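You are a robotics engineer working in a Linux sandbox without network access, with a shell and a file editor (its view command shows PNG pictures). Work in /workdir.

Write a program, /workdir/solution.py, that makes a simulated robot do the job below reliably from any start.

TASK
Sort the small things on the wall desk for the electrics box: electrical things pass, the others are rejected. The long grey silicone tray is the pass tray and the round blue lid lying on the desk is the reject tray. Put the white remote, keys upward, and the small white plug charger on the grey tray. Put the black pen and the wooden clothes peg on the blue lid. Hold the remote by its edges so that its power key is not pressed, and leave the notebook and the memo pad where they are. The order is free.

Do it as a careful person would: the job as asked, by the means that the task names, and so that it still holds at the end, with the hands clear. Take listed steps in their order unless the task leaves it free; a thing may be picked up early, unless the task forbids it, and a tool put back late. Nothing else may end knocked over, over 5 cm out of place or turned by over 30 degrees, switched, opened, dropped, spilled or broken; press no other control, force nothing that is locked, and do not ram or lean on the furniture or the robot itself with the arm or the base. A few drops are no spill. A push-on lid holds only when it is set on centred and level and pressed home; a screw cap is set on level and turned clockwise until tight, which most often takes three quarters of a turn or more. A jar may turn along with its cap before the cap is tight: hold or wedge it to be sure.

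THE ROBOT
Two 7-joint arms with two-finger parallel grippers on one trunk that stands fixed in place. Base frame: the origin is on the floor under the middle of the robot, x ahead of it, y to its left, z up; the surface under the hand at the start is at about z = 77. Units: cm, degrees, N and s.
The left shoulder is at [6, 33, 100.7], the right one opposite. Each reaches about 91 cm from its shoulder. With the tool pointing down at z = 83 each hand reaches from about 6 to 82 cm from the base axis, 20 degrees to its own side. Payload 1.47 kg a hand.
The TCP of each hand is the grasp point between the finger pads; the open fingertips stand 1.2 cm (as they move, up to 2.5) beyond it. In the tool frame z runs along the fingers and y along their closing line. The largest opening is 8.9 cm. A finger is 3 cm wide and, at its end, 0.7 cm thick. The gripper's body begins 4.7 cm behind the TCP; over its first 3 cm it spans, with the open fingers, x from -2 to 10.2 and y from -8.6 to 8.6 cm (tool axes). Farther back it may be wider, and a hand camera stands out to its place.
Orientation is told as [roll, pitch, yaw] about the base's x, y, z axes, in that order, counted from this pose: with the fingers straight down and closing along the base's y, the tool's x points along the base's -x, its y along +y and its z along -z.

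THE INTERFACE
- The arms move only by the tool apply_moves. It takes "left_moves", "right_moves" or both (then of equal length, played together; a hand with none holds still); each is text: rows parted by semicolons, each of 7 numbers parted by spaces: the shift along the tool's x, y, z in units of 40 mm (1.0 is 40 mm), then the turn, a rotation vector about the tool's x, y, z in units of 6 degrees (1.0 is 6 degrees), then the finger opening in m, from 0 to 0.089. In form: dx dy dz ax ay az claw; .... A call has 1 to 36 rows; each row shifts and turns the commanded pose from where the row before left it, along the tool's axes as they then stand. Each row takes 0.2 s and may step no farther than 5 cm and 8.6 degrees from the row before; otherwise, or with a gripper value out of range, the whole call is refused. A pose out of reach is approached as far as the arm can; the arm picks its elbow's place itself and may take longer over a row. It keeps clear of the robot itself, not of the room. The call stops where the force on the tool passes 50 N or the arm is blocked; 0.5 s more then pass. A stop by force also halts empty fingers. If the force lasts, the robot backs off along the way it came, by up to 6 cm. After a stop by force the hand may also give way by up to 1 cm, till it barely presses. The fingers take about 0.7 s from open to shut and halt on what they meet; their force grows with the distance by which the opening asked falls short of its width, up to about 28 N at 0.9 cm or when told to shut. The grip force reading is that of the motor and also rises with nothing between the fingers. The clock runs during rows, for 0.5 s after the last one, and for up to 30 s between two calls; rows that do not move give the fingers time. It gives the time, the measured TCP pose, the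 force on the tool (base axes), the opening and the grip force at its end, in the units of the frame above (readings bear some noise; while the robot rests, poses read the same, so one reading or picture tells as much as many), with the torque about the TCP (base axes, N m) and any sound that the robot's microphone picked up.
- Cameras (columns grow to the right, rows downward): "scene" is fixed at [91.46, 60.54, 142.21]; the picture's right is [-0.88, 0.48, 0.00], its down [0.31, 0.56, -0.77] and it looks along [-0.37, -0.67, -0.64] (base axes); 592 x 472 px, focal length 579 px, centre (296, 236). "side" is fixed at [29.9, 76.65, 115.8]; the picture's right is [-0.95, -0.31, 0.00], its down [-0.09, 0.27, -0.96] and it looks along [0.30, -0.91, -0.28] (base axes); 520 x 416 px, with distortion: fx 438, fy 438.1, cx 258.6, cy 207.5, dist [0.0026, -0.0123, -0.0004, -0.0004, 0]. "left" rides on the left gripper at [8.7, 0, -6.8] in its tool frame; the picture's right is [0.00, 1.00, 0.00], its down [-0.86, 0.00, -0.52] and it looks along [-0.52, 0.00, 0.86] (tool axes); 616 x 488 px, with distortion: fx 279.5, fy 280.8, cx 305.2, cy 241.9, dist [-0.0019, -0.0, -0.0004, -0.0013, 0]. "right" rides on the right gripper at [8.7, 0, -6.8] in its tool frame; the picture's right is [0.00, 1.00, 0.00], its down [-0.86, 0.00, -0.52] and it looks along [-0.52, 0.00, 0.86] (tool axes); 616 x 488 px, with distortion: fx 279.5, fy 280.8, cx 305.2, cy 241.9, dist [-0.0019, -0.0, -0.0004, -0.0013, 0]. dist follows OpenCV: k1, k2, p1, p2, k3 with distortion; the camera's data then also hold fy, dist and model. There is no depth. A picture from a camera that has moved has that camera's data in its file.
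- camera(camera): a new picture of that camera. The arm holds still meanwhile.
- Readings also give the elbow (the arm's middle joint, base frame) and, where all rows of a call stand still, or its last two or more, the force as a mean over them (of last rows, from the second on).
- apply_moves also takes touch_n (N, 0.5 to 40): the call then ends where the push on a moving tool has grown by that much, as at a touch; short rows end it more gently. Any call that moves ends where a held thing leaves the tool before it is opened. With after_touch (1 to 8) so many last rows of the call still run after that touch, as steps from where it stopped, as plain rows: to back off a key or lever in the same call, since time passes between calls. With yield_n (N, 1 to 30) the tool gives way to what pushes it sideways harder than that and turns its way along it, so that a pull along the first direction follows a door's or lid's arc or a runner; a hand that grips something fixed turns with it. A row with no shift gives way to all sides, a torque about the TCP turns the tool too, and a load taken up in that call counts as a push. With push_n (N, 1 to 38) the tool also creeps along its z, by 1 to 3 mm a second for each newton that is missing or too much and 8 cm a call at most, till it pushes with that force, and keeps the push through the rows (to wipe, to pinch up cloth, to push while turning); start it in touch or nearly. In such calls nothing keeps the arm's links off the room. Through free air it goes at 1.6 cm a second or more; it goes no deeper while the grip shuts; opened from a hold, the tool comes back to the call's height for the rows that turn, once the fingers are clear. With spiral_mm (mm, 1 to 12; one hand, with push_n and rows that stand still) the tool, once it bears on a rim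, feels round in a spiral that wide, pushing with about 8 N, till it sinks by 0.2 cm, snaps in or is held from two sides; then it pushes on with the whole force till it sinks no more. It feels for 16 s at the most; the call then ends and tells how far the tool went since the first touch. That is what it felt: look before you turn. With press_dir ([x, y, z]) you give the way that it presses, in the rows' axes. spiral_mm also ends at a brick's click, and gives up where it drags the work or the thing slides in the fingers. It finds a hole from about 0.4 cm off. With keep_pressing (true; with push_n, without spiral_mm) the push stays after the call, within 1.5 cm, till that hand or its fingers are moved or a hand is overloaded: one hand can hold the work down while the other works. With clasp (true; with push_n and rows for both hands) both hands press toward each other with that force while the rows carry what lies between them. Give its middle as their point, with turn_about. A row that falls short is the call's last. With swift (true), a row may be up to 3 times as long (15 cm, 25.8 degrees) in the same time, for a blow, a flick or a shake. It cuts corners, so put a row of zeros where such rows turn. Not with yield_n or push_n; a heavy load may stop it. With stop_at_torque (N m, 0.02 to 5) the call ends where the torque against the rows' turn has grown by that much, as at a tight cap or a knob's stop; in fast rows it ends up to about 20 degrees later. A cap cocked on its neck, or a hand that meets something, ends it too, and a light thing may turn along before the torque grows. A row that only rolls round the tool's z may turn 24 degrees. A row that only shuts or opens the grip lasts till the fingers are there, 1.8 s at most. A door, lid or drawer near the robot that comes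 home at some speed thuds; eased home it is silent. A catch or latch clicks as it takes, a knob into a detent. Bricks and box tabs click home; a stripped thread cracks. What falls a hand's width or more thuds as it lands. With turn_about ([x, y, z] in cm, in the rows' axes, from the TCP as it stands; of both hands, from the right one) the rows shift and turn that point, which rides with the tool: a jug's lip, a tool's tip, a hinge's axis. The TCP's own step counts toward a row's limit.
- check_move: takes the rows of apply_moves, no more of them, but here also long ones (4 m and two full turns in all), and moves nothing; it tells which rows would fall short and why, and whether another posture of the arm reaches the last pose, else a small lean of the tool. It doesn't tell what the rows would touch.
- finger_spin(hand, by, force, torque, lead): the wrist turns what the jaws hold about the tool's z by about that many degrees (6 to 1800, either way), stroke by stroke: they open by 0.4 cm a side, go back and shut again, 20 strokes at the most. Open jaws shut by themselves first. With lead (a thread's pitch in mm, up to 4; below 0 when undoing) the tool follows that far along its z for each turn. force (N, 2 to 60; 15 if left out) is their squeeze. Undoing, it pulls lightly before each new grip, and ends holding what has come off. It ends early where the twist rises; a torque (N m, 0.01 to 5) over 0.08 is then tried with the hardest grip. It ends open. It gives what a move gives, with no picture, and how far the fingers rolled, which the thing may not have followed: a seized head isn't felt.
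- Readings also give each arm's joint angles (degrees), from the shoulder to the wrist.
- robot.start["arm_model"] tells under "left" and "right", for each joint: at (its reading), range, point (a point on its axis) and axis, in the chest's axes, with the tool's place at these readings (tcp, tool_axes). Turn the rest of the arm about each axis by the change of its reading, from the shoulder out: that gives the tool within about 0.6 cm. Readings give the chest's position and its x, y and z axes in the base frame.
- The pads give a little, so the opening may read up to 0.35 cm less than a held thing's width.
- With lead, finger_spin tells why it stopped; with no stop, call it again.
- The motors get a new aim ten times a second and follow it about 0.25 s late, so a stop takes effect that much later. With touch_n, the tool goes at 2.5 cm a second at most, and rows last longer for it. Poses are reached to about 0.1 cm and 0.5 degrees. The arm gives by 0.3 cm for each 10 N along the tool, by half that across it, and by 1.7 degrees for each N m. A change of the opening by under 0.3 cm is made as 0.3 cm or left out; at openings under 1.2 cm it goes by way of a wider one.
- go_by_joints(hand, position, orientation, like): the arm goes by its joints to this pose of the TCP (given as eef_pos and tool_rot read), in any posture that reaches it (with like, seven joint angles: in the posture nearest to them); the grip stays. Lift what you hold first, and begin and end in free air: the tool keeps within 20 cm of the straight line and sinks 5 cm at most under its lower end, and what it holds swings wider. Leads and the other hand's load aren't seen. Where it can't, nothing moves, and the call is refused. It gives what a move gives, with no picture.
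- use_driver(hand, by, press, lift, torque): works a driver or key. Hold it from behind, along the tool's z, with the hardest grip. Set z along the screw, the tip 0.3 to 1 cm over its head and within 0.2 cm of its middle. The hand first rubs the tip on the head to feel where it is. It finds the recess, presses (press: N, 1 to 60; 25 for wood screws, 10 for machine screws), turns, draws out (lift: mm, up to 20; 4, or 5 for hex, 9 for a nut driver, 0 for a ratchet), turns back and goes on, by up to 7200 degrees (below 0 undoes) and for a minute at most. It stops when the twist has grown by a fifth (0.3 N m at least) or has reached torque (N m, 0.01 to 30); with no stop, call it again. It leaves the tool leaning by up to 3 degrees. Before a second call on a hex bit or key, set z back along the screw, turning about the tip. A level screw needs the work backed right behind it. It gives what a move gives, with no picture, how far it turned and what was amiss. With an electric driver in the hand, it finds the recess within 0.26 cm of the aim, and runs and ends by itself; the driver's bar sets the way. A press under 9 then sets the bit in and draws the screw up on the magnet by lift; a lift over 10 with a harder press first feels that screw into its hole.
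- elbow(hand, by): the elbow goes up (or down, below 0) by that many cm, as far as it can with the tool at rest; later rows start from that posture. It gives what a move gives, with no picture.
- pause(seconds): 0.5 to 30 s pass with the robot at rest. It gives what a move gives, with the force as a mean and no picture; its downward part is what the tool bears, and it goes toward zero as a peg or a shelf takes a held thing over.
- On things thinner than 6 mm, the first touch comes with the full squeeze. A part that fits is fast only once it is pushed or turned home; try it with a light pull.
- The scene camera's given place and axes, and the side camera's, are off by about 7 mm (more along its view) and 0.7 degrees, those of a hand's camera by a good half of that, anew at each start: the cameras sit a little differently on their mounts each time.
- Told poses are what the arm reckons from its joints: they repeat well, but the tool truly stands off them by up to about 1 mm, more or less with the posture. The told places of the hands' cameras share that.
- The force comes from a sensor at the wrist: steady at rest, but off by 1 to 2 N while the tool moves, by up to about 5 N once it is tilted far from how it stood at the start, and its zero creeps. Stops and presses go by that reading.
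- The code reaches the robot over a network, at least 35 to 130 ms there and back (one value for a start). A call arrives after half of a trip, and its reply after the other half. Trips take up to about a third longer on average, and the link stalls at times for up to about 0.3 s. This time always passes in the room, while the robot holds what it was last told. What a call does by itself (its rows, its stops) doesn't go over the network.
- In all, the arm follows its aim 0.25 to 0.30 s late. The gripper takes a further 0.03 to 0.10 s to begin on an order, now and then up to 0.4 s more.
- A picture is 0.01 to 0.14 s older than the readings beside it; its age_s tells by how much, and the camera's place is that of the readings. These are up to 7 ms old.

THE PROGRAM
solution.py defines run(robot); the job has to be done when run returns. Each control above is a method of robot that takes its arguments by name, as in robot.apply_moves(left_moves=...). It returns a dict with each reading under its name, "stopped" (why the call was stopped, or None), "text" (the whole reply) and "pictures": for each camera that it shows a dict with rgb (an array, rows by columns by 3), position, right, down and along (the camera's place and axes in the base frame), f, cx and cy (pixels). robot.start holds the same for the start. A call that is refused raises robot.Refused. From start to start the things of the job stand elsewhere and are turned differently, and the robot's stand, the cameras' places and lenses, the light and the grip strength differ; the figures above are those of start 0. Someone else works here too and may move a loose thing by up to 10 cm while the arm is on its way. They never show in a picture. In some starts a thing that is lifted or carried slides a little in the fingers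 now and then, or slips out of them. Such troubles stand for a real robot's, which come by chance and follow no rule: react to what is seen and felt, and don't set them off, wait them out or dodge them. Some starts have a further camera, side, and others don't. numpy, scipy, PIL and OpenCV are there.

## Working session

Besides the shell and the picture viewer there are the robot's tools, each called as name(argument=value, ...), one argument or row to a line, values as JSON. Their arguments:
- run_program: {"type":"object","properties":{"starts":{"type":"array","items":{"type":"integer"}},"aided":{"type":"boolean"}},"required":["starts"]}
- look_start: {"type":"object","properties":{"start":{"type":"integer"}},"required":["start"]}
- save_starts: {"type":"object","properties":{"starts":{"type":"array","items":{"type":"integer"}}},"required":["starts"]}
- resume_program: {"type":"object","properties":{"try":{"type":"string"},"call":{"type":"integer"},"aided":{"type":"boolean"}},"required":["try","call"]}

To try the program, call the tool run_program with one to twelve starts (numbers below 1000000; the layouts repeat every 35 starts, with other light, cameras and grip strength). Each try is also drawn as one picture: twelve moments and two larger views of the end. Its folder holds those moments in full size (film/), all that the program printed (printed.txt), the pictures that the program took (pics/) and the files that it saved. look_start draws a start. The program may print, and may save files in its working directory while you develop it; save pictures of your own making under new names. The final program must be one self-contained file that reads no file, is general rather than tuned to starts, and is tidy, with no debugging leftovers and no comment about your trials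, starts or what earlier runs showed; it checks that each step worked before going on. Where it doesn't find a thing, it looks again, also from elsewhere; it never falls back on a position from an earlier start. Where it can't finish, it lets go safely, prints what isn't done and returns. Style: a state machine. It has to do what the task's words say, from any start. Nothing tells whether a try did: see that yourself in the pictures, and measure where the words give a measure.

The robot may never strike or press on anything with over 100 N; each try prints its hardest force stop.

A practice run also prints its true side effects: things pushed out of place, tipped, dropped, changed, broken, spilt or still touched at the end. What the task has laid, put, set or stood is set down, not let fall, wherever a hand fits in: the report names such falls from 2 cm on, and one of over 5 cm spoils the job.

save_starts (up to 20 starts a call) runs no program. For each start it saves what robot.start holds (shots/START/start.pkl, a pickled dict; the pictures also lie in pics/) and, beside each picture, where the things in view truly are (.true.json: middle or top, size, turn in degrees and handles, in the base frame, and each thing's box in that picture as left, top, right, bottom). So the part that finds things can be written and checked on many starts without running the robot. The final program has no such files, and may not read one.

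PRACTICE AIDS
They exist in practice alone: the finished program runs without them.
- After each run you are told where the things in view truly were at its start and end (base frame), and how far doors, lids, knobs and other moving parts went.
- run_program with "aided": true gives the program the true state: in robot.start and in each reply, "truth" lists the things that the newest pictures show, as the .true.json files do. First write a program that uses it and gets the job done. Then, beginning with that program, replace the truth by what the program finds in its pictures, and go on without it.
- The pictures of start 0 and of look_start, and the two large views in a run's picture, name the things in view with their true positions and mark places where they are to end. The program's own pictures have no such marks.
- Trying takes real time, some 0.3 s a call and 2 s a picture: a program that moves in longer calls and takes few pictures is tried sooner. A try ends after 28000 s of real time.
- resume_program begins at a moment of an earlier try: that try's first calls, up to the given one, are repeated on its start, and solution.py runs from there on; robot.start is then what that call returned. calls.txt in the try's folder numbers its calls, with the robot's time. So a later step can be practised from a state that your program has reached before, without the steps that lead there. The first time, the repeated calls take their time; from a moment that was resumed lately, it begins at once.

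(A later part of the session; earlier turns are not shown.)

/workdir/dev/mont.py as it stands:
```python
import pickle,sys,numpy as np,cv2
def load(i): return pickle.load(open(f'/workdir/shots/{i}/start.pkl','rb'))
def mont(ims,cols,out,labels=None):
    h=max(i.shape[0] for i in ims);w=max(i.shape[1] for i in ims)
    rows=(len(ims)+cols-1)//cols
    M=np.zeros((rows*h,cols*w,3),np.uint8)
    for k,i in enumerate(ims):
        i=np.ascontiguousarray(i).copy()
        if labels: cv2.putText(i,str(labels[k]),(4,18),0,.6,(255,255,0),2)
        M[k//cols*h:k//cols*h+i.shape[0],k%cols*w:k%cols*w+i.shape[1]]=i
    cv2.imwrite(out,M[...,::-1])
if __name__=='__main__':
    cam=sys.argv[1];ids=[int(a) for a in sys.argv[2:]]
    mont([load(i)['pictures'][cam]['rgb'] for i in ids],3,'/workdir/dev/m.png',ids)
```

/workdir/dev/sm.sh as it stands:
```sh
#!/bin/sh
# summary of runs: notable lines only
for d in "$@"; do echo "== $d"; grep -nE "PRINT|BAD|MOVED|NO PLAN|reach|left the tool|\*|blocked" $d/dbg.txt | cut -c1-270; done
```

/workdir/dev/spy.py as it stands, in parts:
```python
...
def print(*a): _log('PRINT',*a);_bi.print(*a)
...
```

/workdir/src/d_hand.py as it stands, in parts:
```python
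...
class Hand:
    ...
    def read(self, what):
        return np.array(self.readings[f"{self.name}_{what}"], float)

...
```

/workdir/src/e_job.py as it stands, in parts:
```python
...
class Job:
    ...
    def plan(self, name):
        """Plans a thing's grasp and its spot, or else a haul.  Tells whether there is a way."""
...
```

```bash
cd /workdir && sh dev/sm.sh runs/011_*; grep -n "elbow\|go_by" runs/011_*/dbg.txt | cut -c1-260
```

```text
== runs/011_start13
6:   . 4 15.7 left elbow [49.41, 12.68, 100.78] [-0.1, -0.2, 155.1] F [0.2, -0.2, 0.1] gap 8.88 q [109, 12, -89, 109, 12, 72, -10] e [9, 26, 129] left hand out of reach, approached as far as the arm can: row 1 
== runs/011_start14
7:  look 5 left lid=(-1.0 1.3 0) BAD notebook=(-0.1 -0.2 -0) memo=(0.0 -0.3 -2) charger(0.1 -0.1 1) tub(0.3 -0.3 0) | sought | cpu 0.3
92:   . 60 134.1 left 5 [88.02, 9.18, 83.35] [15.1, 48.8, -149.2] F [0.5, -0.1, 0.1] gap 4.09 q [33, 75, -32, 47, -7, 21, 64] e [32, 20, 104] STOP stopped in row 5 (left hand): the held thing left the tool; the commanded pose is now the 
93:PRINT Trouble in CARRY: the left hand was stopped in row 5 (left hand): the held thing left the tool
98:  look 64 left charger MOVED(6.1)(-0.0 -0.0 -1) tub(0.2 -0.3 0) | sought | cpu 0.4
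113:   . 72 158.6 left 5 [86.32, 14.05, 82.76] [0.0, 40.3, -175.7] F [0.0, -0.8, -0.2] gap 1.24 q [22, 64, -14, 60, -10, 20, 33] e [33, 23, 109] STOP stopped in row 5 (left hand): the held thing left the tool; the commanded pose is now the 
114:PRINT Trouble in CARRY: the left hand was stopped in row 5 (left hand): the held thing left the tool
119:  look 76 left charger MOVED(1.7)(-0.1 -0.0 -0) tub(-0.1 -0.9 0) | sought | cpu 0.4
== runs/011_start15
10:   . 8 22.6 left elbow [49.5, 12.59, 100.75] [0.2, 0.2, 155.0] F [0.5, -0.1, 0.8] gap 8.89 q [108, 6, -86, 110, 7, 70, -5] e [10, 28, 130] left hand out of reach, approached as far as the arm can: row 1 
89:  look 60 left charger MOVED(6.2)(-0.2 0.1 -3) | sought | cpu 0.4
113:   . 73 170.2 left elbow [49.47, 12.72, 100.72] [-0.1, -0.1, 154.9] F [0.5, -0.2, -0.1] gap 8.85 q [71, 1, -46, 109, 1, 70, -1] e [11, 30, 130] left hand out of reach, approached as far as the arm can: row 1 
== runs/011_start16
83:  look 54 left charger MOVED(7.7)(0.7 -0.0 2) | sought | cpu 0.3
108:   . 68 158.0 left elbow [49.44, 12.82, 100.62] [0.0, 0.1, 154.9] F [0.1, -0.1, -0.2] gap 8.88 q [-60, 6, 88, 110, -7, 70, 5] e [12, 33, 130] left hand out of reach, approached as far as the arm can: row 1 
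== runs/011_start17
62:   . 41 98.9 left elbow [49.65, 12.78, 100.69] [0.1, -0.3, 154.8] F [-0.4, -0.2, 0.2] gap 8.84 q [84, 2, -60, 109, 2, 70, -2] e [11, 30, 130] left hand out of reach, approached as far as the arm can: row 1 
90:  look 60 left charger MOVED(6.0)(-0.1 0.0 0) | sought | cpu 0.4
96:   . 63 146.6 left elbow [49.44, 12.99, 100.83] [0.3, 0.0, 154.9] F [0.1, -0.1, 0.2] gap 8.88 q [95, 1, -70, 110, 1, 70, -1] e [11, 30, 130] left hand out of reach, approached as far as the arm can: row 1 
109:   . 73 170.3 left 36 [69.95, 6.26, 83.48] [13.7, 44.1, -175.4] F [-1.1, -0.8, 1.6] gap 0.0 q [35, 39, -6, 108, 38, -14, -10] e [25, 21, 120] STOP stopped in row 21 (left hand): the held thing left the tool; the commanded pose is now the
110:PRINT Trouble in CARRY: the left hand was stopped in row 21 (left hand): the held thing left the tool
115:  look 77 left lid=(0.1 -0.1 0) charger MOVED(3.6)(-0.1 -0.2 0 tilt20) pen(-0.1 0.1 0) | sought | cpu 0.6
125:  look 81 left charger*(-0.5 -0.5 -4 tilt20) | sought | cpu 0.4
== runs/011_start9
5:   . 3 12.5 left elbow [49.5, 12.69, 100.74] [-0.1, -0.1, 154.8] F [-0.3, -0.1, 0.0] gap 8.88 q [127, -4, -100, 109, -4, 70, 3] e [12, 32, 130] left hand out of reach, approached as far as the arm can: row 1 
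42:   . 29 69.0 right elbow [49.5, -12.64, 100.72] [-0.2, -0.1, -155.0] F [0.0, -0.3, -0.3] gap 8.88 q [-80, -3, 104, 109, 4, 70, -3] e [10, -29, 130] right hand out of reach, approached as far as the arm can: row 1 
runs/011_start13/dbg.txt:6:   . 4 15.7 left elbow [49.41, 12.68, 100.78] [-0.1, -0.2, 155.1] F [0.2, -0.2, 0.1] gap 8.88 q [109, 12, -89, 109, 12, 72, -10] e [9, 26, 129] left hand out of reach, approached as far as the arm can: row 1 
runs/011_start13/dbg.txt:7:   . 5 18.2 left go_by_joints [49.41, 12.67, 100.82] [0.0, 0.0, 155.0] F [-0.1, 0.0, -0.3] gap 8.88 q [38, 1, -13, 110, 0, 70, 0] e [11, 31, 130] 
runs/011_start15/dbg.txt:10:   . 8 22.6 left elbow [49.5, 12.59, 100.75] [0.2, 0.2, 155.0] F [0.5, -0.1, 0.8] gap 8.89 q [108, 6, -86, 110, 7, 70, -5] e [10, 28, 130] left hand out of reach, approached as far as the arm can: row 1 
runs/011_start15/dbg.txt:11:   . 9 25.0 left go_by_joints [49.47, 12.56, 100.72] [0.5, 0.3, 155.0] F [0.3, 0.3, 0.0] gap 8.89 q [41, 0, -16, 110, 1, 70, 0] e [11, 31, 130] 
runs/011_start15/dbg.txt:113:   . 73 170.2 left elbow [49.47, 12.72, 100.72] [-0.1, -0.1, 154.9] F [0.5, -0.2, -0.1] gap 8.85 q [71, 1, -46, 109, 1, 70, -1] e [11, 30, 130] left hand out of reach, approached as far as the arm can: row 1 
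runs/011_start16/dbg.txt:108:   . 68 158.0 left elbow [49.44, 12.82, 100.62] [0.0, 0.1, 154.9] F [0.1, -0.1, -0.2] gap 8.88 q [-60, 6, 88, 110, -7, 70, 5] e [12, 33, 130] left hand out of reach, approached as far as the arm can: row 1 
runs/011_start16/dbg.txt:109:   . 69 160.4 left go_by_joints [49.38, 12.82, 100.6] [-0.2, -0.1, 154.8] F [0.3, 0.0, -0.1] gap 8.88 q [4, 1, 21, 110, 0, 70, 0] e [11, 31, 130] 
runs/011_start17/dbg.txt:62:   . 41 98.9 left elbow [49.65, 12.78, 100.69] [0.1, -0.3, 154.8] F [-0.4, -0.2, 0.2] gap 8.84 q [84, 2, -60, 109, 2, 70, -2] e [11, 30, 130] left hand out of reach, approached as far as the arm can: row 1 
runs/011_start17/dbg.txt:96:   . 63 146.6 left elbow [49.44, 12.99, 100.83] [0.3, 0.0, 154.9] F [0.1, -0.1, 0.2] gap 8.88 q [95, 1, -70, 110, 1, 70, -1] e [11, 30, 130] left hand out of reach, approached as far as the arm can: row 1 
runs/011_start17/dbg.txt:97:   . 64 148.9 left go_by_joints [49.42, 13.0, 100.79] [0.3, 0.0, 154.9] F [0.0, -0.1, 0.1] gap 8.88 q [85, 1, -61, 110, 1, 70, -1] e [11, 30, 130] 
runs/011_start9/dbg.txt:5:   . 3 12.5 left elbow [49.5, 12.69, 100.74] [-0.1, -0.1, 154.8] F [-0.3, -0.1, 0.0] gap 8.88 q [127, -4, -100, 109, -4, 70, 3] e [12, 32, 130] left hand out of reach, approached as far as the arm can: row 1 
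runs/011_start9/dbg.txt:6:   . 4 15.3 left go_by_joints [49.51, 12.67, 100.73] [-0.2, 0.0, 154.9] F [-0.2, -0.4, 0.2] gap 8.88 q [41, 1, -16, 110, 0, 70, 0] e [11, 31, 130] 
runs/011_start9/dbg.txt:42:   . 29 69.0 right elbow [49.5, -12.64, 100.72] [-0.2, -0.1, -155.0] F [0.0, -0.3, -0.3] gap 8.88 q [-80, -3, 104, 109, 4, 70, -3] e [10, -29, 130] right hand out of reach, approached as far as the arm can: row 1 
runs/011_start9/dbg.txt:43:   . 30 71.9 right go_by_joints [49.49, -12.64, 100.7] [-0.3, -0.1, -155.0] F [0.2, -0.5, 0.0] gap 8.88 q [10, 1, 15, 109, 0, 70, 0] e [11, -31, 130] 
```

View /workdir/runs/011_start14/film.png

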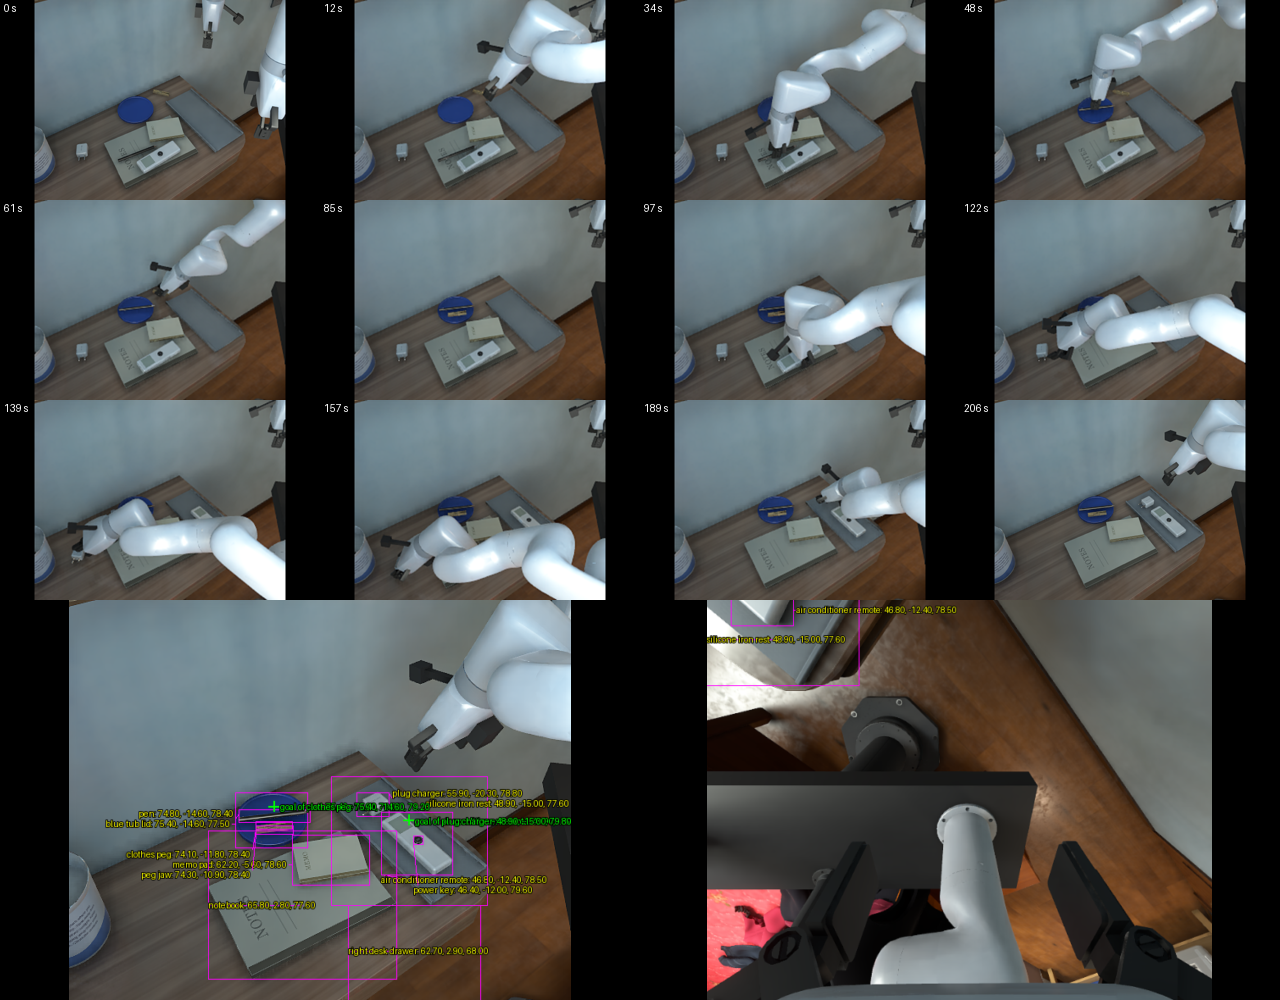

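```bash
cd /workdir && sed -n 76,150p runs/011_start14/dbg.txt | cut -c1-230; echo; sed -n 86,150p runs/011_start17/dbg.txt | cut -c1-230
```

```text
   . 51 116.4 left 5 [46.81, -12.59, 86.16] [-0.2, 0.0, 134.9] F [-0.1, -0.2, 0.3] gap 6.8 q [38, 34, 14, 89, -9, 59, 9] e [22, 20, 122] 
  look 52 left remote(0.1 -0.0 -0) | sought | cpu 0.3
SURVEY
CHOOSE
  plan charger  left [88.0, 9.2, 80.2, 19.9, 50.0, -10.0] open 8.4 w 6.2 foot 77.0 cost 14.8 spot [54.3, -22.1, 77.6, 404.9] cpu 0.3
APPROACH
   . 53 121.9 left 20 [83.59, 8.07, 83.85] [15.6, 48.9, -148.6] F [-0.2, -0.8, 0.1] gap 8.41 q [43, 65, -37, 69, -9, 13, 70] e [29, 16, 109] 
  look 54 left charger(0.1 -0.1 0) tub(-0.0 -0.3 0) | sought | cpu 0.4
  plan charger  left [88.0, 9.1, 80.2, 19.2, 50.0, -10.0] open 8.4 w 6.2 foot 77.0 cost 13.2 spot [54.3, -22.1, 77.6, 404.9] cpu 0.2
GRASP
   . 55 123.7 left 3 [84.26, 8.44, 83.22] [15.3, 48.8, -149.2] F [-0.1, -0.3, 0.2] gap 8.41 q [41, 67, -36, 66, -9, 13, 69] e [30, 16, 108] 
  look 56 left charger(0.0 -0.1 0) tub(0.4 -0.3 0) | sought | cpu 0.2
   . 57 130.1 left 29 [87.99, 9.0, 79.84] [15.2, 49.2, -149.2] F [-0.2, -0.3, 1.3] gap 8.44 q [32, 80, -34, 43, -7, 20, 67] e [33, 20, 101] STOP stopped in row 27 (left hand): the force on the tool changed by as much as was asked;
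   . 58 130.9 left 1 [87.98, 9.1, 80.12] [15.3, 49.2, -149.1] F [0.1, -0.4, -0.2] gap 8.41 q [32, 80, -34, 44, -7, 20, 67] e [33, 20, 102] 
   . 59 132.5 left 4 [87.99, 9.17, 80.21] [15.2, 48.8, -149.1] F [0.0, -0.5, 0.0] gap 6.25 q [32, 79, -33, 44, -7, 20, 67] e [33, 20, 102] 
CARRY
   . 60 134.1 left 5 [88.02, 9.18, 83.35] [15.1, 48.8, -149.2] F [0.5, -0.1, 0.1] gap 4.09 q [33, 75, -32, 47, -7, 21, 64] e [32, 20, 104] STOP stopped in row 5 (left hand): the held thing left the tool; the commanded pose is now 
PRINT Trouble in CARRY: the left hand was stopped in row 5 (left hand): the held thing left the tool
RECOVER
   . 61 139.2 left 36 [88.11, 9.06, 82.16] [15.1, 48.8, -149.2] F [0.1, -0.7, 1.3] gap 0.0 q [32, 77, -32, 45, -7, 21, 65] e [32, 20, 103] STOP stopped in row 22 (left hand): the force on the tool changed by as much as was asked; 
   . 62 141.2 left 4 [88.04, 9.11, 82.24] [14.9, 48.9, -149.5] F [0.7, -0.6, 2.3] gap 8.35 q [32, 77, -33, 46, -7, 21, 65] e [32, 20, 103] 
   . 63 142.8 left 5 [83.48, 8.28, 86.04] [15.1, 48.8, -149.3] F [0.1, -0.3, -0.4] gap 8.35 q [43, 62, -37, 70, -9, 14, 68] e [28, 16, 111] 
  look 64 left charger MOVED(6.1)(-0.0 -0.0 -1) tub(0.2 -0.3 0) | sought | cpu 0.4
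SURVEY
CHOOSE
  plan charger  left [86.3, 14.0, 79.6, 2.9, 35.0, 0.0] open 8.4 w 6.2 foot 77.0 cost 9.9 spot [55.4, -21.1, 77.6, 404.9] cpu 0.1
APPROACH
   . 65 146.1 left 9 [82.79, 13.83, 84.48] [0.1, 34.9, -176.8] F [-0.4, -0.5, 0.4] gap 8.35 q [22, 54, -10, 70, -10, 23, 29] e [31, 24, 114] 
  look 66 left charger(-0.1 -0.1 0) tub(0.1 -0.1 0) | sought | cpu 0.3
  plan charger  left [86.3, 14.0, 79.6, 4.4, 40.0, 0.0] open 8.4 w 6.2 foot 77.0 cost 8.6 spot [55.4, -21.1, 77.6, 404.9] cpu 0.1
GRASP
   . 67 148.2 left 5 [83.82, 13.81, 82.77] [-0.2, 40.2, -175.8] F [-0.1, -0.9, 0.1] gap 8.35 q [25, 58, -16, 71, -11, 16, 35] e [31, 22, 112] 
  look 68 left charger(-0.0 -0.1 1) tub(0.1 -0.1 0) | sought | cpu 0.3
   . 69 154.7 left 28 [86.37, 14.01, 79.12] [0.0, 39.7, -175.7] F [-0.4, -0.5, 1.1] gap 8.35 q [22, 68, -14, 57, -10, 19, 34] e [33, 23, 107] STOP stopped in row 27 (left hand): the force on the tool changed by as much as was aske
   . 70 155.5 left 1 [86.31, 14.04, 79.7] [-0.1, 40.2, -175.8] F [-0.1, -0.2, 0.1] gap 8.35 q [22, 67, -14, 58, -10, 18, 34] e [33, 23, 107] 
   . 71 157.1 left 4 [86.32, 14.05, 79.72] [-0.1, 40.2, -175.8] F [-0.1, -0.6, 0.1] gap 6.19 q [22, 67, -14, 58, -10, 18, 34] e [33, 23, 107] 
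CARRY
   . 72 158.6 left 5 [86.32, 14.05, 82.76] [0.0, 40.3, -175.7] F [0.0, -0.8, -0.2] gap 1.24 q [22, 64, -14, 60, -10, 20, 33] e [33, 23, 109] STOP stopped in row 5 (left hand): the held thing left the tool; the commanded pose is no
PRINT Trouble in CARRY: the left hand was stopped in row 5 (left hand): the held thing left the tool
RECOVER
   . 73 161.7 left 36 [86.35, 14.02, 82.26] [0.0, 40.3, -175.7] F [-0.2, -0.6, 1.0] gap 0.0 q [22, 64, -14, 60, -10, 20, 33] e [33, 23, 109] STOP stopped in row 13 (left hand): the force on the tool changed by as much as was asked
   . 74 163.9 left 4 [86.33, 14.04, 82.25] [0.0, 40.2, -175.7] F [-0.5, -0.4, 0.2] gap 8.35 q [22, 64, -14, 60, -10, 20, 33] e [33, 23, 109] 
   . 75 165.5 left 5 [82.44, 13.76, 86.81] [0.0, 40.2, -175.7] F [-0.1, -0.6, 0.1] gap 8.35 q [27, 51, -16, 77, -12, 17, 35] e [30, 23, 115] 
  look 76 left charger MOVED(1.7)(-0.1 -0.0 -0) tub(-0.1 -0.9 0) | sought | cpu 0.4
SURVEY
CHOOSE
  plan charger  left [87.0, 12.4, 79.9, 2.8, 45.0, 5.0] open 8.4 w 6.2 foot 77.0 cost 9.7 spot [55.4, -21.1, 77.6, 404.9] cpu 0.1
APPROACH
   . 77 167.9 left 5 [82.81, 11.83, 84.14] [-7.4, 44.9, 177.6] F [-0.5, -0.4, -0.2] gap 8.35 q [34, 57, -26, 76, -16, 12, 42] e [30, 20, 113] 
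  look 78 left charger(-0.1 -0.1 -0) tub(-0.1 -0.1 0) | sought | cpu 0.4
  plan charger  left [87.0, 12.5, 79.6, 2.8, 40.0, 0.0] open 8.4 w 6.2 foot 77.0 cost 9.1 spot [55.4, -21.1, 77.6, 404.9] cpu 0.1
GRASP
   . 79 170.4 left 6 [84.47, 12.37, 82.75] [0.1, 40.0, -177.3] F [-0.3, -0.7, 0.4] gap 8.35 q [24, 60, -14, 67, -11, 17, 34] e [32, 23, 111] 
  look 80 left charger(-0.1 -0.0 1) tub(-0.5 -0.6 0) | sought | cpu 0.3
   . 81 177.0 left 28 [87.01, 12.46, 79.11] [0.1, 40.0, -177.3] F [0.0, -0.7, 0.9] gap 8.35 q [22, 71, -12, 51, -10, 21, 32] e [34, 23, 105] STOP stopped in row 28 (left hand): the force on the tool changed by as much as was asked
   . 82 177.9 left 1 [87.07, 12.5, 79.69] [0.1, 39.9, -176.7] F [-0.3, -0.5, 0.1] gap 8.35 q [22, 71, -12, 51, -10, 22, 33] e [34, 23, 106] 
   . 83 179.8 left 4 [87.08, 12.5, 79.71] [0.1, 40.0, -176.8] F [-0.6, -0.7, 0.3] gap 6.19 q [22, 71, -12, 51, -10, 22, 33] e [34, 23, 106] 
CARRY
   . 84 181.4 left 5 [87.01, 12.53, 82.81] [0.1, 40.0, -176.8] F [-0.5, -0.6, -0.2] gap 6.19 q [22, 67, -12, 53, -10, 24, 32] e [33, 23, 107] 
   . 85 188.8 left 34 [55.78, -20.27, 82.97] [-0.1, 40.1, 135.1] F [-0.2, -0.6, 0.0] gap 6.19 q [45, 43, 0, 98, -22, 0, 22] e [23, 16, 119] 
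  look 86 left lid=(-0.3 -0.1 0) | sought | cpu 0.3
PLACE
   . 87 190.3 left 2 [55.78, -20.24, 82.95] [-0.1, 40.1, 134.6] F [0.1, -1.2, 0.1] gap 6.19 q [44, 43, 1, 98, -22, 0, 21] e [23, 16, 119] 
   . 88 195.5 left 36 [55.78, -20.22, 80.33] [0.5, 39.8, 135.4] F [-0.3, -0.9, 0.9] gap 6.19 q [45, 46, -1, 97, -22, -3, 22] e [24, 15, 117] STOP stopped in row 23 (left hand): the force on the tool changed by as much as was asked
   . 89 197.1 left 4 [55.78, -20.22, 80.34] [0.5, 39.8, 135.4] F [-0.1, -0.8, 0.5] gap 8.41 q [45, 46, -1, 97, -22, -3, 22] e [24, 15, 117] 
   . 90 198.8 left 5 [53.12, -17.42, 84.9] [0.4, 39.8, 135.4] F [-0.2, -0.8, 0.6] gap 8.41 q [45, 34, -1, 108, -22, -3, 22] e [21, 18, 122] 
  look 91 left lid=(-0.3 -0.1 0) charger(-0.2 -0.1 1) pen=(-0.2 0.5 1) | sought | cpu 0.5
SURVEY
CHOOSE
CHECK
SURVEY
   . 92 202.2 left 11 [68.05, -10.55, 100.57] [0.1, 30.1, 150.0] F [-0.1, -0.7, -0.1] gap 8.87 q [30, 38, 9, 70, -11, 43, 12] e [25, 21, 121] 
  look 93 left lid(0.2 -0.0 0) notebook=(-0.1 -0.2 -0) memo(0.1 -0.5 -1) pen(-0.2 0.6 0) peg(-0.1 -0.3 1) | sought charger remote tray | cpu 0.8
   . 94 205.9 left 11 [46.38, -12.01, 101.6] [0.1, 20.1, 134.8] F [0.4, -0.9, 0.4] gap 8.87 q [32, 11, 18, 103, -6, 47, 7] e [14, 26, 129] 
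  look 95 left lid=(0.2 -0.0 0) tray(-0.0 -0.0 0) notebook=(-0.1 -0.2 -0) memo(-0.1 -0.4 -0) remote(0.1 0.0 -0) charger(-0.1 -0.0 -1) pen=(-0.2 0.6 0) peg=(-0.1 -0.3 1) | sought | cpu 0.5

   . 57 134.8 left 21 [83.78, 25.36, 85.04] [0.2, 30.1, 142.1] F [-0.7, 0.0, 1.0] gap 6.01 q [16, 59, -26, 59, 53, 49, -62] e [33, 28, 112] 
  look 58 left  | sought charger | cpu 0.3
SURVEY
   . 59 137.5 left 8 [79.37, 23.37, 92.67] [-0.2, 30.2, 179.9] F [-0.6, -0.2, 1.2] gap 8.88 q [42, 48, -48, 81, 45, 38, -16] e [26, 20, 118] 
  look 60 left charger MOVED(6.0)(-0.1 0.0 0) | sought | cpu 0.4
CHOOSE
  plan charger  left [89.9, 27.4, 80.2, 36.2, 45.0, -10.0] open 8.4 w 6.2 foot 77.0 cost 13.5 spot [50.3, -15.0, 77.6, 406.1] cpu 0.2
APPROACH
   . 61 141.2 left 11 [86.05, 25.35, 84.35] [13.9, 44.2, -133.9] F [-0.5, -0.8, 1.1] gap 8.4 q [43, 77, -61, 66, 46, 27, 39] e [30, 16, 105] 
   . 62 145.5 left 18 [49.42, 12.97, 100.82] [0.3, 0.0, 154.9] F [0.2, -0.2, 0.3] gap 8.88 q [95, 1, -70, 110, 1, 70, -1] e [11, 30, 130] 
   . 63 146.6 left elbow [49.44, 12.99, 100.83] [0.3, 0.0, 154.9] F [0.1, -0.1, 0.2] gap 8.88 q [95, 1, -70, 110, 1, 70, -1] e [11, 30, 130] left hand out of reach, approached as far as the arm can: row 1 
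   . 64 148.9 left go_by_joints [49.42, 13.0, 100.79] [0.3, 0.0, 154.9] F [0.0, -0.1, 0.1] gap 8.88 q [85, 1, -61, 110, 1, 70, -1] e [11, 30, 130] 
   . 65 153.1 left 18 [86.04, 25.42, 84.4] [14.0, 44.3, -133.9] F [-0.8, -0.8, 1.4] gap 8.4 q [43, 76, -59, 66, 43, 25, 40] e [30, 17, 105] 
  look 66 left charger(-0.1 -0.0 -0) | sought | cpu 0.3
  plan charger  left [89.9, 27.4, 80.2, 35.8, 45.0, -10.0] open 8.4 w 6.2 foot 77.0 cost 11.9 spot [50.3, -15.0, 77.6, 406.1] cpu 0.2
GRASP
   . 67 155.1 left 4 [86.99, 26.1, 83.31] [14.3, 43.9, -134.1] F [-0.5, -0.7, 1.2] gap 8.4 q [39, 77, -58, 62, 43, 25, 40] e [31, 18, 104] 
  look 68 left charger(-0.1 -0.0 -1) | sought | cpu 0.2
   . 69 161.3 left 29 [89.99, 27.21, 79.83] [13.7, 44.3, -134.6] F [-0.2, -0.6, 2.3] gap 8.4 q [29, 87, -59, 43, 39, 30, 48] e [34, 23, 100] STOP stopped in row 27 (left hand): the force on the tool changed by as much as was asked
   . 70 162.1 left 1 [89.99, 27.42, 80.23] [13.8, 44.3, -134.5] F [-0.5, -0.3, 1.2] gap 8.4 q [29, 86, -59, 44, 39, 30, 47] e [34, 23, 100] 
   . 71 164.0 left 4 [90.01, 27.46, 80.31] [14.2, 44.1, -134.3] F [-0.3, -0.4, 3.7] gap 6.24 q [29, 86, -58, 44, 40, 30, 47] e [34, 23, 100] 
CARRY
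   . 72 165.6 left 5 [89.94, 27.46, 83.29] [14.2, 44.0, -134.3] F [-0.6, -0.6, 0.8] gap 6.24 q [30, 82, -58, 47, 39, 31, 45] e [34, 22, 102] 
   . 73 170.3 left 36 [69.95, 6.26, 83.48] [13.7, 44.1, -175.4] F [-1.1, -0.8, 1.6] gap 0.0 q [35, 39, -6, 108, 38, -14, -10] e [25, 21, 120] STOP stopped in row 21 (left hand): the held thing left the tool; the commanded pose is 
PRINT Trouble in CARRY: the left hand was stopped in row 21 (left hand): the held thing left the tool
RECOVER
   . 74 171.4 left 2 [69.88, 6.21, 85.49] [13.8, 44.0, -175.6] F [-0.5, -0.3, 1.8] gap 0.0 q [38, 37, -9, 108, 39, -11, -10] e [24, 20, 121] 
   . 75 173.4 left 4 [69.92, 6.26, 85.52] [13.8, 44.0, -175.5] F [-0.6, 0.0, 1.5] gap 8.36 q [38, 37, -10, 108, 39, -11, -10] e [24, 20, 121] 
   . 76 174.6 left 3 [68.48, 6.63, 86.97] [13.8, 44.0, -175.5] F [-0.9, -0.1, 1.3] gap 8.36 q [40, 33, -11, 112, 39, -11, -10] e [22, 21, 122] 
  look 77 left lid=(0.1 -0.1 0) charger MOVED(3.6)(-0.1 -0.2 0 tilt20) pen(-0.1 0.1 0) | sought | cpu 0.6
SURVEY
CHOOSE
  plan charger  left [73.3, 5.3, 81.2, -104.7, 10.0, 5.0] open 6.0 w 3.6 foot 78.2 cost 6.7 spot [51.3, -13.9, 77.6, 406.1] cpu 0.9
APPROACH
   . 78 181.5 left 22 [73.05, 6.52, 87.08] [-5.1, 10.0, 74.7] F [0.0, 0.0, 0.6] gap 5.95 q [11, 56, 17, 52, -5, 67, -84] e [32, 26, 113] 
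  look 79 left charger(0.1 -0.1 -1 tilt20) | sought | cpu 0.5
  plan charger  left [73.1, 5.5, 81.1, -106.1, 5.0, 5.0] open 6.0 w 3.6 foot 78.2 cost 5.1 spot [51.3, -13.9, 77.6, 406.1] cpu 0.5
GRASP
   . 80 184.1 left 5 [72.95, 5.82, 84.13] [-5.1, 4.7, 73.3] F [0.0, -0.1, 0.6] gap 5.95 q [14, 58, 14, 52, -8, 65, -82] e [32, 25, 112] 
  look 81 left charger*(-0.5 -0.5 -4 tilt20) | sought | cpu 0.4
   . 82 189.4 left 36 [73.14, 5.52, 80.78] [-5.1, 5.2, 73.2] F [0.0, -0.4, 1.1] gap 5.95 q [14, 61, 14, 52, -9, 62, -82] e [33, 25, 110] STOP stopped in row 21 (left hand): the force on the tool changed by as much as was asked; th
   . 83 190.2 left 1 [73.12, 5.46, 81.17] [-5.1, 5.2, 73.8] F [-0.2, 0.0, 0.4] gap 5.95 q [14, 61, 14, 52, -8, 62, -82] e [33, 25, 111] 
   . 84 192.1 left 4 [73.16, 5.46, 81.2] [-5.1, 4.7, 73.7] F [-0.1, 0.0, 0.5] gap 3.96 q [14, 61, 14, 52, -9, 62, -82] e [33, 25, 111] 
CARRY
   . 85 193.3 left 3 [73.14, 5.47, 82.97] [-5.1, 4.8, 73.7] F [-0.3, 0.0, -0.1] gap 3.96 q [14, 60, 14, 51, -9, 65, -82] e [33, 25, 111] 
   . 86 198.6 left 23 [51.33, -13.75, 83.15] [-5.0, 4.9, 45.7] F [-0.2, 0.2, 0.2] gap 3.96 q [27, 42, 24, 84, -14, 52, -82] e [26, 21, 119] 
  look 87 left  | sought | cpu 0.2
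PLACE
   . 88 199.9 left 2 [51.33, -13.75, 83.15] [-5.0, 4.9, 45.7] F [0.0, 0.1, 0.2] gap 3.96 q [27, 42, 24, 84, -14, 52, -82] e [26, 21, 119] 
   . 89 201.5 left 36 [51.39, -13.79, 81.72] [-5.0, 5.0, 45.7] F [0.3, -0.3, 0.8] gap 3.96 q [27, 43, 23, 85, -14, 50, -82] e [26, 20, 119] STOP stopped in row 5 (left hand): the force on the tool changed by as much as was asked; 
   . 90 203.1 left 4 [51.39, -13.78, 81.83] [-5.0, 5.0, 45.7] F [0.1, -0.1, 0.5] gap 5.95 q [27, 43, 23, 85, -14, 50, -82] e [26, 20, 119] 
   . 91 204.8 left 5 [51.39, -13.12, 86.97] [-4.9, 5.3, 45.6] F [-0.4, 0.0, 0.2] gap 5.95 q [25, 39, 25, 84, -12, 56, -83] e [25, 22, 121] 
  look 92 left remote=(0.1 0.0 -0) charger(-0.3 -0.0 1) peg=(0.1 -0.1 1) | sought | cpu 0.5
SURVEY
CHOOSE
CHECK
SURVEY
   . 93 210.2 left 19 [67.91, -5.43, 101.59] [0.1, 20.1, 149.9] F [-0.4, -0.2, 0.8] gap 8.84 q [30, 38, 3, 62, -3, 60, 3] e [25, 22, 120] 
  look 94 left lid(0.2 -0.1 0) notebook=(0.1 -0.1 1) memo(-0.0 -0.7 0) pen(-0.1 0.5 1) peg(-0.1 -0.3 1) | sought charger remote tray | cpu 0.7
   . 95 214.1 left 12 [42.18, -4.95, 101.49] [0.0, 20.1, 134.9] F [-0.6, 0.3, 0.6] gap 8.84 q [35, -5, 11, 121, 1, 44, 1] e [8, 31, 130] 
  look 96 left lid=(0.2 -0.1 0) tray(0.0 0.1 1) notebook=(0.1 -0.1 1) memo(-0.1 -0.4 -0) remote(0.1 0.0 0) charger(-0.0 -0.0 0) pen=(-0.1 0.5 1) peg=(-0.1 -0.3 1) | sought | cpu 0.5
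REPORT
```

```bash
cd /workdir && cat dev/lk.py; grep -h "plan charger" runs/0{08,09,10,11}*/dbg.txt | awk '{print $(NF-12), $(NF-11)}' | sort | uniq -c; grep -l "w 6.2" runs/*/dbg.txt; cd dev && python lk.py 011_start14 56 64 68 76 80 86
```

```text
"""lk.py run idx... : montage of the pictures of these calls"""
import sys,pickle,cv2,numpy as np;sys.path.insert(0,'/workdir/dev')
from mont import mont
ims=[];lab=[];L=None
for a in sys.argv[1:]:
    if not a.isdigit(): L=pickle.load(open(f'/workdir/runs/{a}/log.pkl','rb'));run=a;continue
    n,k,r=L[int(a)]
    for c,p in r['pictures'].items():
        if c in('left','right') and (n!='camera' or c==k['camera']): ims.append(p['rgb']);lab.append(f'{run} {a} {c}')
mont(ims,min(len(ims),3 if len(ims)>4 else 2),'/workdir/dev/m.png',lab)
     43 w 3.6
     21 w 6.2
runs/009_start4/dbg.txt
runs/009_start6/dbg.txt
runs/010_start8/dbg.txt
runs/011_start14/dbg.txt
runs/011_start15/dbg.txt
runs/011_start16/dbg.txt
runs/011_start17/dbg.txt
```

View /workdir/dev/m.png

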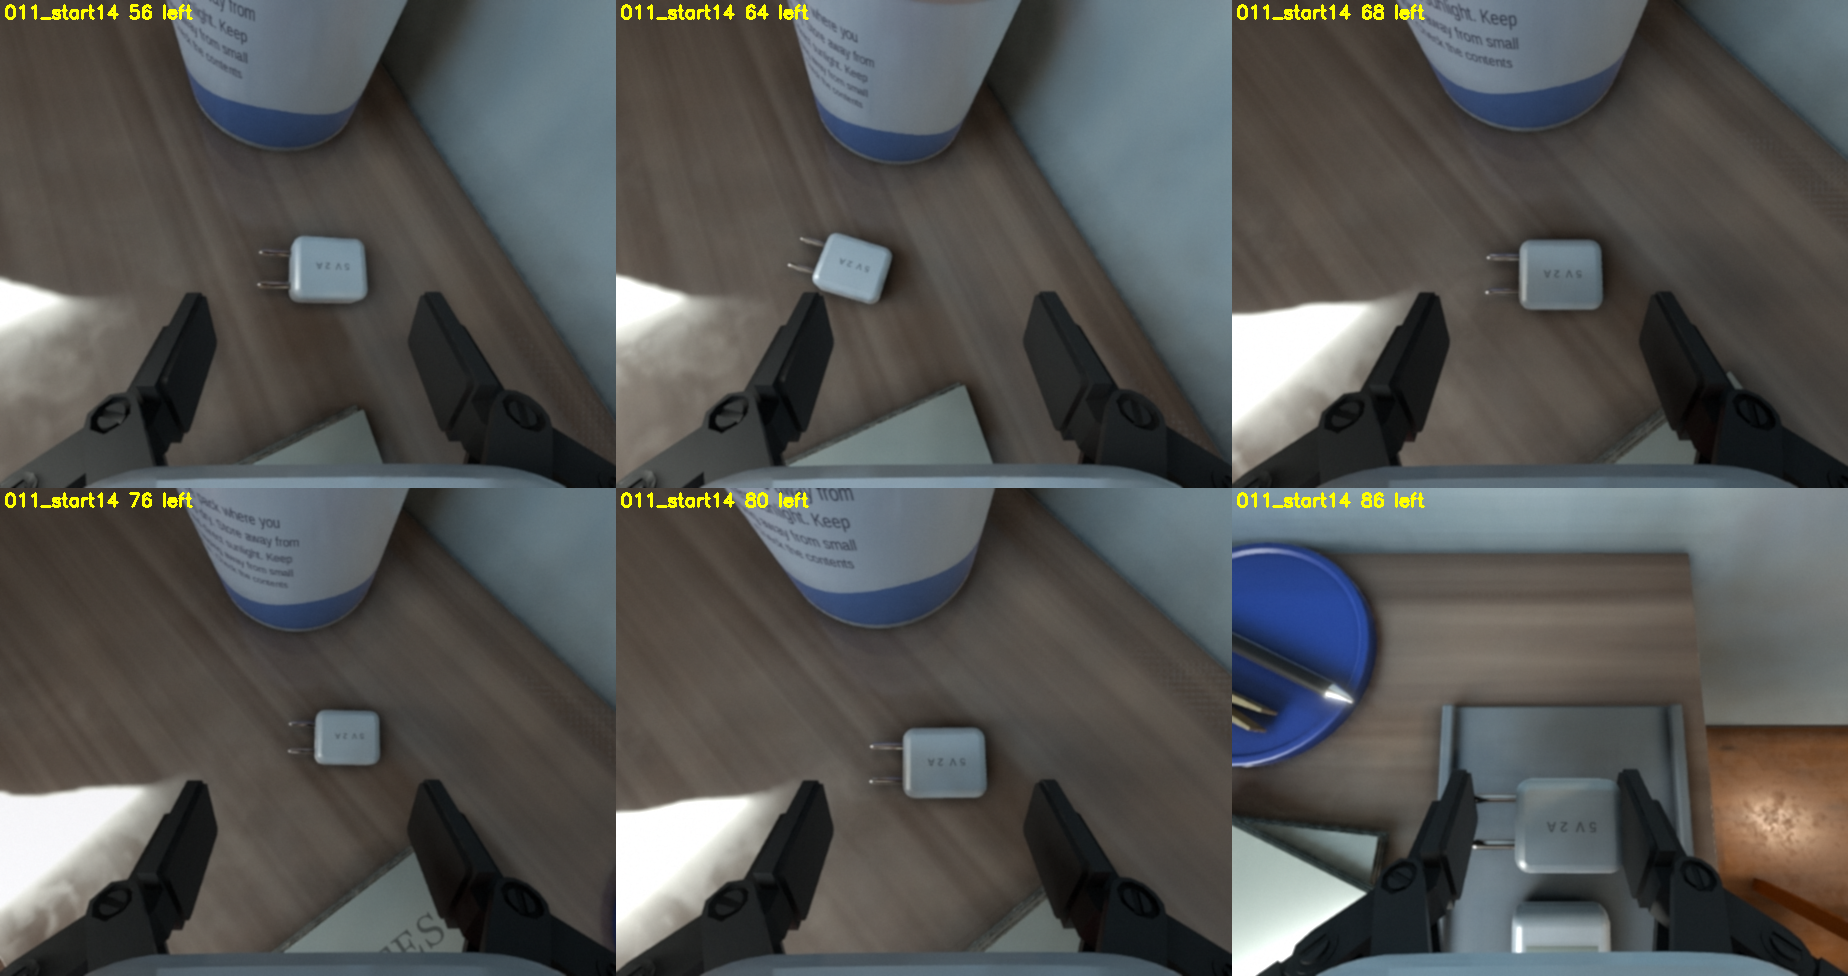

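```bash
cd /workdir && cat > dev/gr.py <<'E'
"""table of grasps and outcomes: gr.py thing run-globs"""
import sys,glob,re
name=sys.argv[1]
for pat in sys.argv[2:]:
  for f in sorted(glob.glob(f'/workdir/runs/{pat}/dbg.txt')):
    L=open(f).read().split('\n');plan=None
    for i,l in enumerate(L):
        if l.startswith('  plan'): plan=l
        if l=='GRASP' and plan.split()[1]==name:
            out=[];gaps=[]
            for m in L[i+1:]:
                if m in('SURVEY','CHOOSE'): break
                if m.startswith('PRINT'): out.append(m[17:110])
                g=re.search(r'gap ([\d.]+)',m)
                if g and m.startswith('   .'): gaps.append(g.group(1))
            p=re.search(r'(HAUL)? *(left|right) (\[.*?\]) open ([\d.]+) w ([\d.]+)',plan)
            print(f.split('/')[-2].ljust(14),p.group(1) or '',p.group(2),p.group(3),'w',p.group(5),' '.join(gaps[3:7]),*out)
E
python dev/gr.py charger '008*' '009*' '01*'
```

```text
008_start0      left [85.5, 12.2, 80.1, -48.0, 40.0, 5.0] w 3.6 3.72 3.72 3.72 3.72 PLACE: the left hand fell short of its aim
008_start0      right [51.0, -16.2, 80.1, 36.8, 0.0, 0.0] w 3.6 3.6 3.6 3.6 3.6
009_start1      left [79.8, 27.5, 79.9, 14.7, 20.0, 0.0] w 3.6 3.6 3.6 3.6 3.6
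009_start2      left [85.0, 21.9, 79.9, 4.6, 25.0, 0.0] w 3.6 3.59 3.59 3.59 3.59
009_start3      left [84.2, 38.0, 79.9, 11.6, 25.0, 0.0] w 3.6 3.61 3.61 3.61 3.61
009_start4      left [92.3, 25.6, 79.8, 15.1, 55.0, -5.0] w 6.2 6.23 6.23 0.0 0.0 CARRY: the left hand was stopped in row 6 (left hand): the held thing left the tool
009_start4      left [88.1, 24.7, 79.6, -13.6, 35.0, 0.0] w 6.2 6.21 6.21 6.21 6.21
009_start5      left [81.3, 39.6, 80.2, 77.8, 15.0, -10.0] w 3.6 3.84 3.84 3.8 3.8
009_start6      left [90.8, 37.6, 80.2, 35.6, 50.0, -10.0] w 6.2 6.24 6.24 6.24 6.24
010_start10     left [73.3, 23.5, 79.5, -76.2, 0.0, 0.0] w 3.6 3.6 3.6 3.6 3.6
010_start11     left [84.5, 44.7, 79.9, 1.4, 25.0, 0.0] w 3.6 3.59 3.59 3.59 3.59
010_start12     left [78.4, 22.8, 79.9, -105.6, 0.0, 10.0] w 3.6 3.8 3.8 3.8 3.8
010_start7      left [78.8, 31.0, 79.7, -33.2, 10.0, 0.0] w 3.6 3.6 3.6 3.6 3.6
010_start8      left [86.3, 27.6, 79.6, 1.7, 30.0, 0.0] w 6.2 6.19 6.19 6.19 6.19
010_start9      left [75.3, 34.9, 79.5, 3.5, 0.0, 0.0] w 3.6 3.61 3.61 3.61 3.61
011_start13     left [88.6, 26.5, 80.3, 45.5, 45.0, -10.0] w 3.6 3.84 3.84 3.84 3.84
011_start14     left [88.0, 9.1, 80.2, 19.2, 50.0, -10.0] w 6.2 6.25 4.09 0.0 8.35 CARRY: the left hand was stopped in row 5 (left hand): the held thing left the tool
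011_start14     left [86.3, 14.0, 79.6, 4.4, 40.0, 0.0] w 6.2 6.19 1.24 0.0 8.35 CARRY: the left hand was stopped in row 5 (left hand): the held thing left the tool
011_start14     left [87.0, 12.5, 79.6, 2.8, 40.0, 0.0] w 6.2 6.19 6.19 6.19 6.19
011_start15    HAUL left [91.6, 33.8, 79.6, 32.8, 60.0, 0.0] w 3.6 4.29 4.29 8.17 8.17
011_start15     left [84.7, 33.8, 80.2, 47.9, 30.0, -5.0] w 3.6 3.69 3.69 3.69 3.69
011_start16    HAUL left [92.6, 19.6, 79.4, 4.8, 60.0, 0.0] w 6.2 6.56 6.56 8.88 8.88
011_start16     left [86.8, 20.3, 80.3, -60.8, 40.0, 10.0] w 3.6 3.83 3.83 3.83 3.83
011_start17     left [89.9, 27.4, 80.2, 35.8, 45.0, -10.0] w 6.2 6.24 6.24 0.0 0.0 CARRY: the left hand was stopped in row 21 (left hand): the held thing left the tool
011_start17     left [73.1, 5.5, 81.1, -106.1, 5.0, 5.0] w 3.6 3.96 3.96 3.96 3.96
011_start9      left [75.3, 34.9, 79.5, 3.8, 0.0, 0.0] w 3.6 3.61 3.61 3.61 3.61
```

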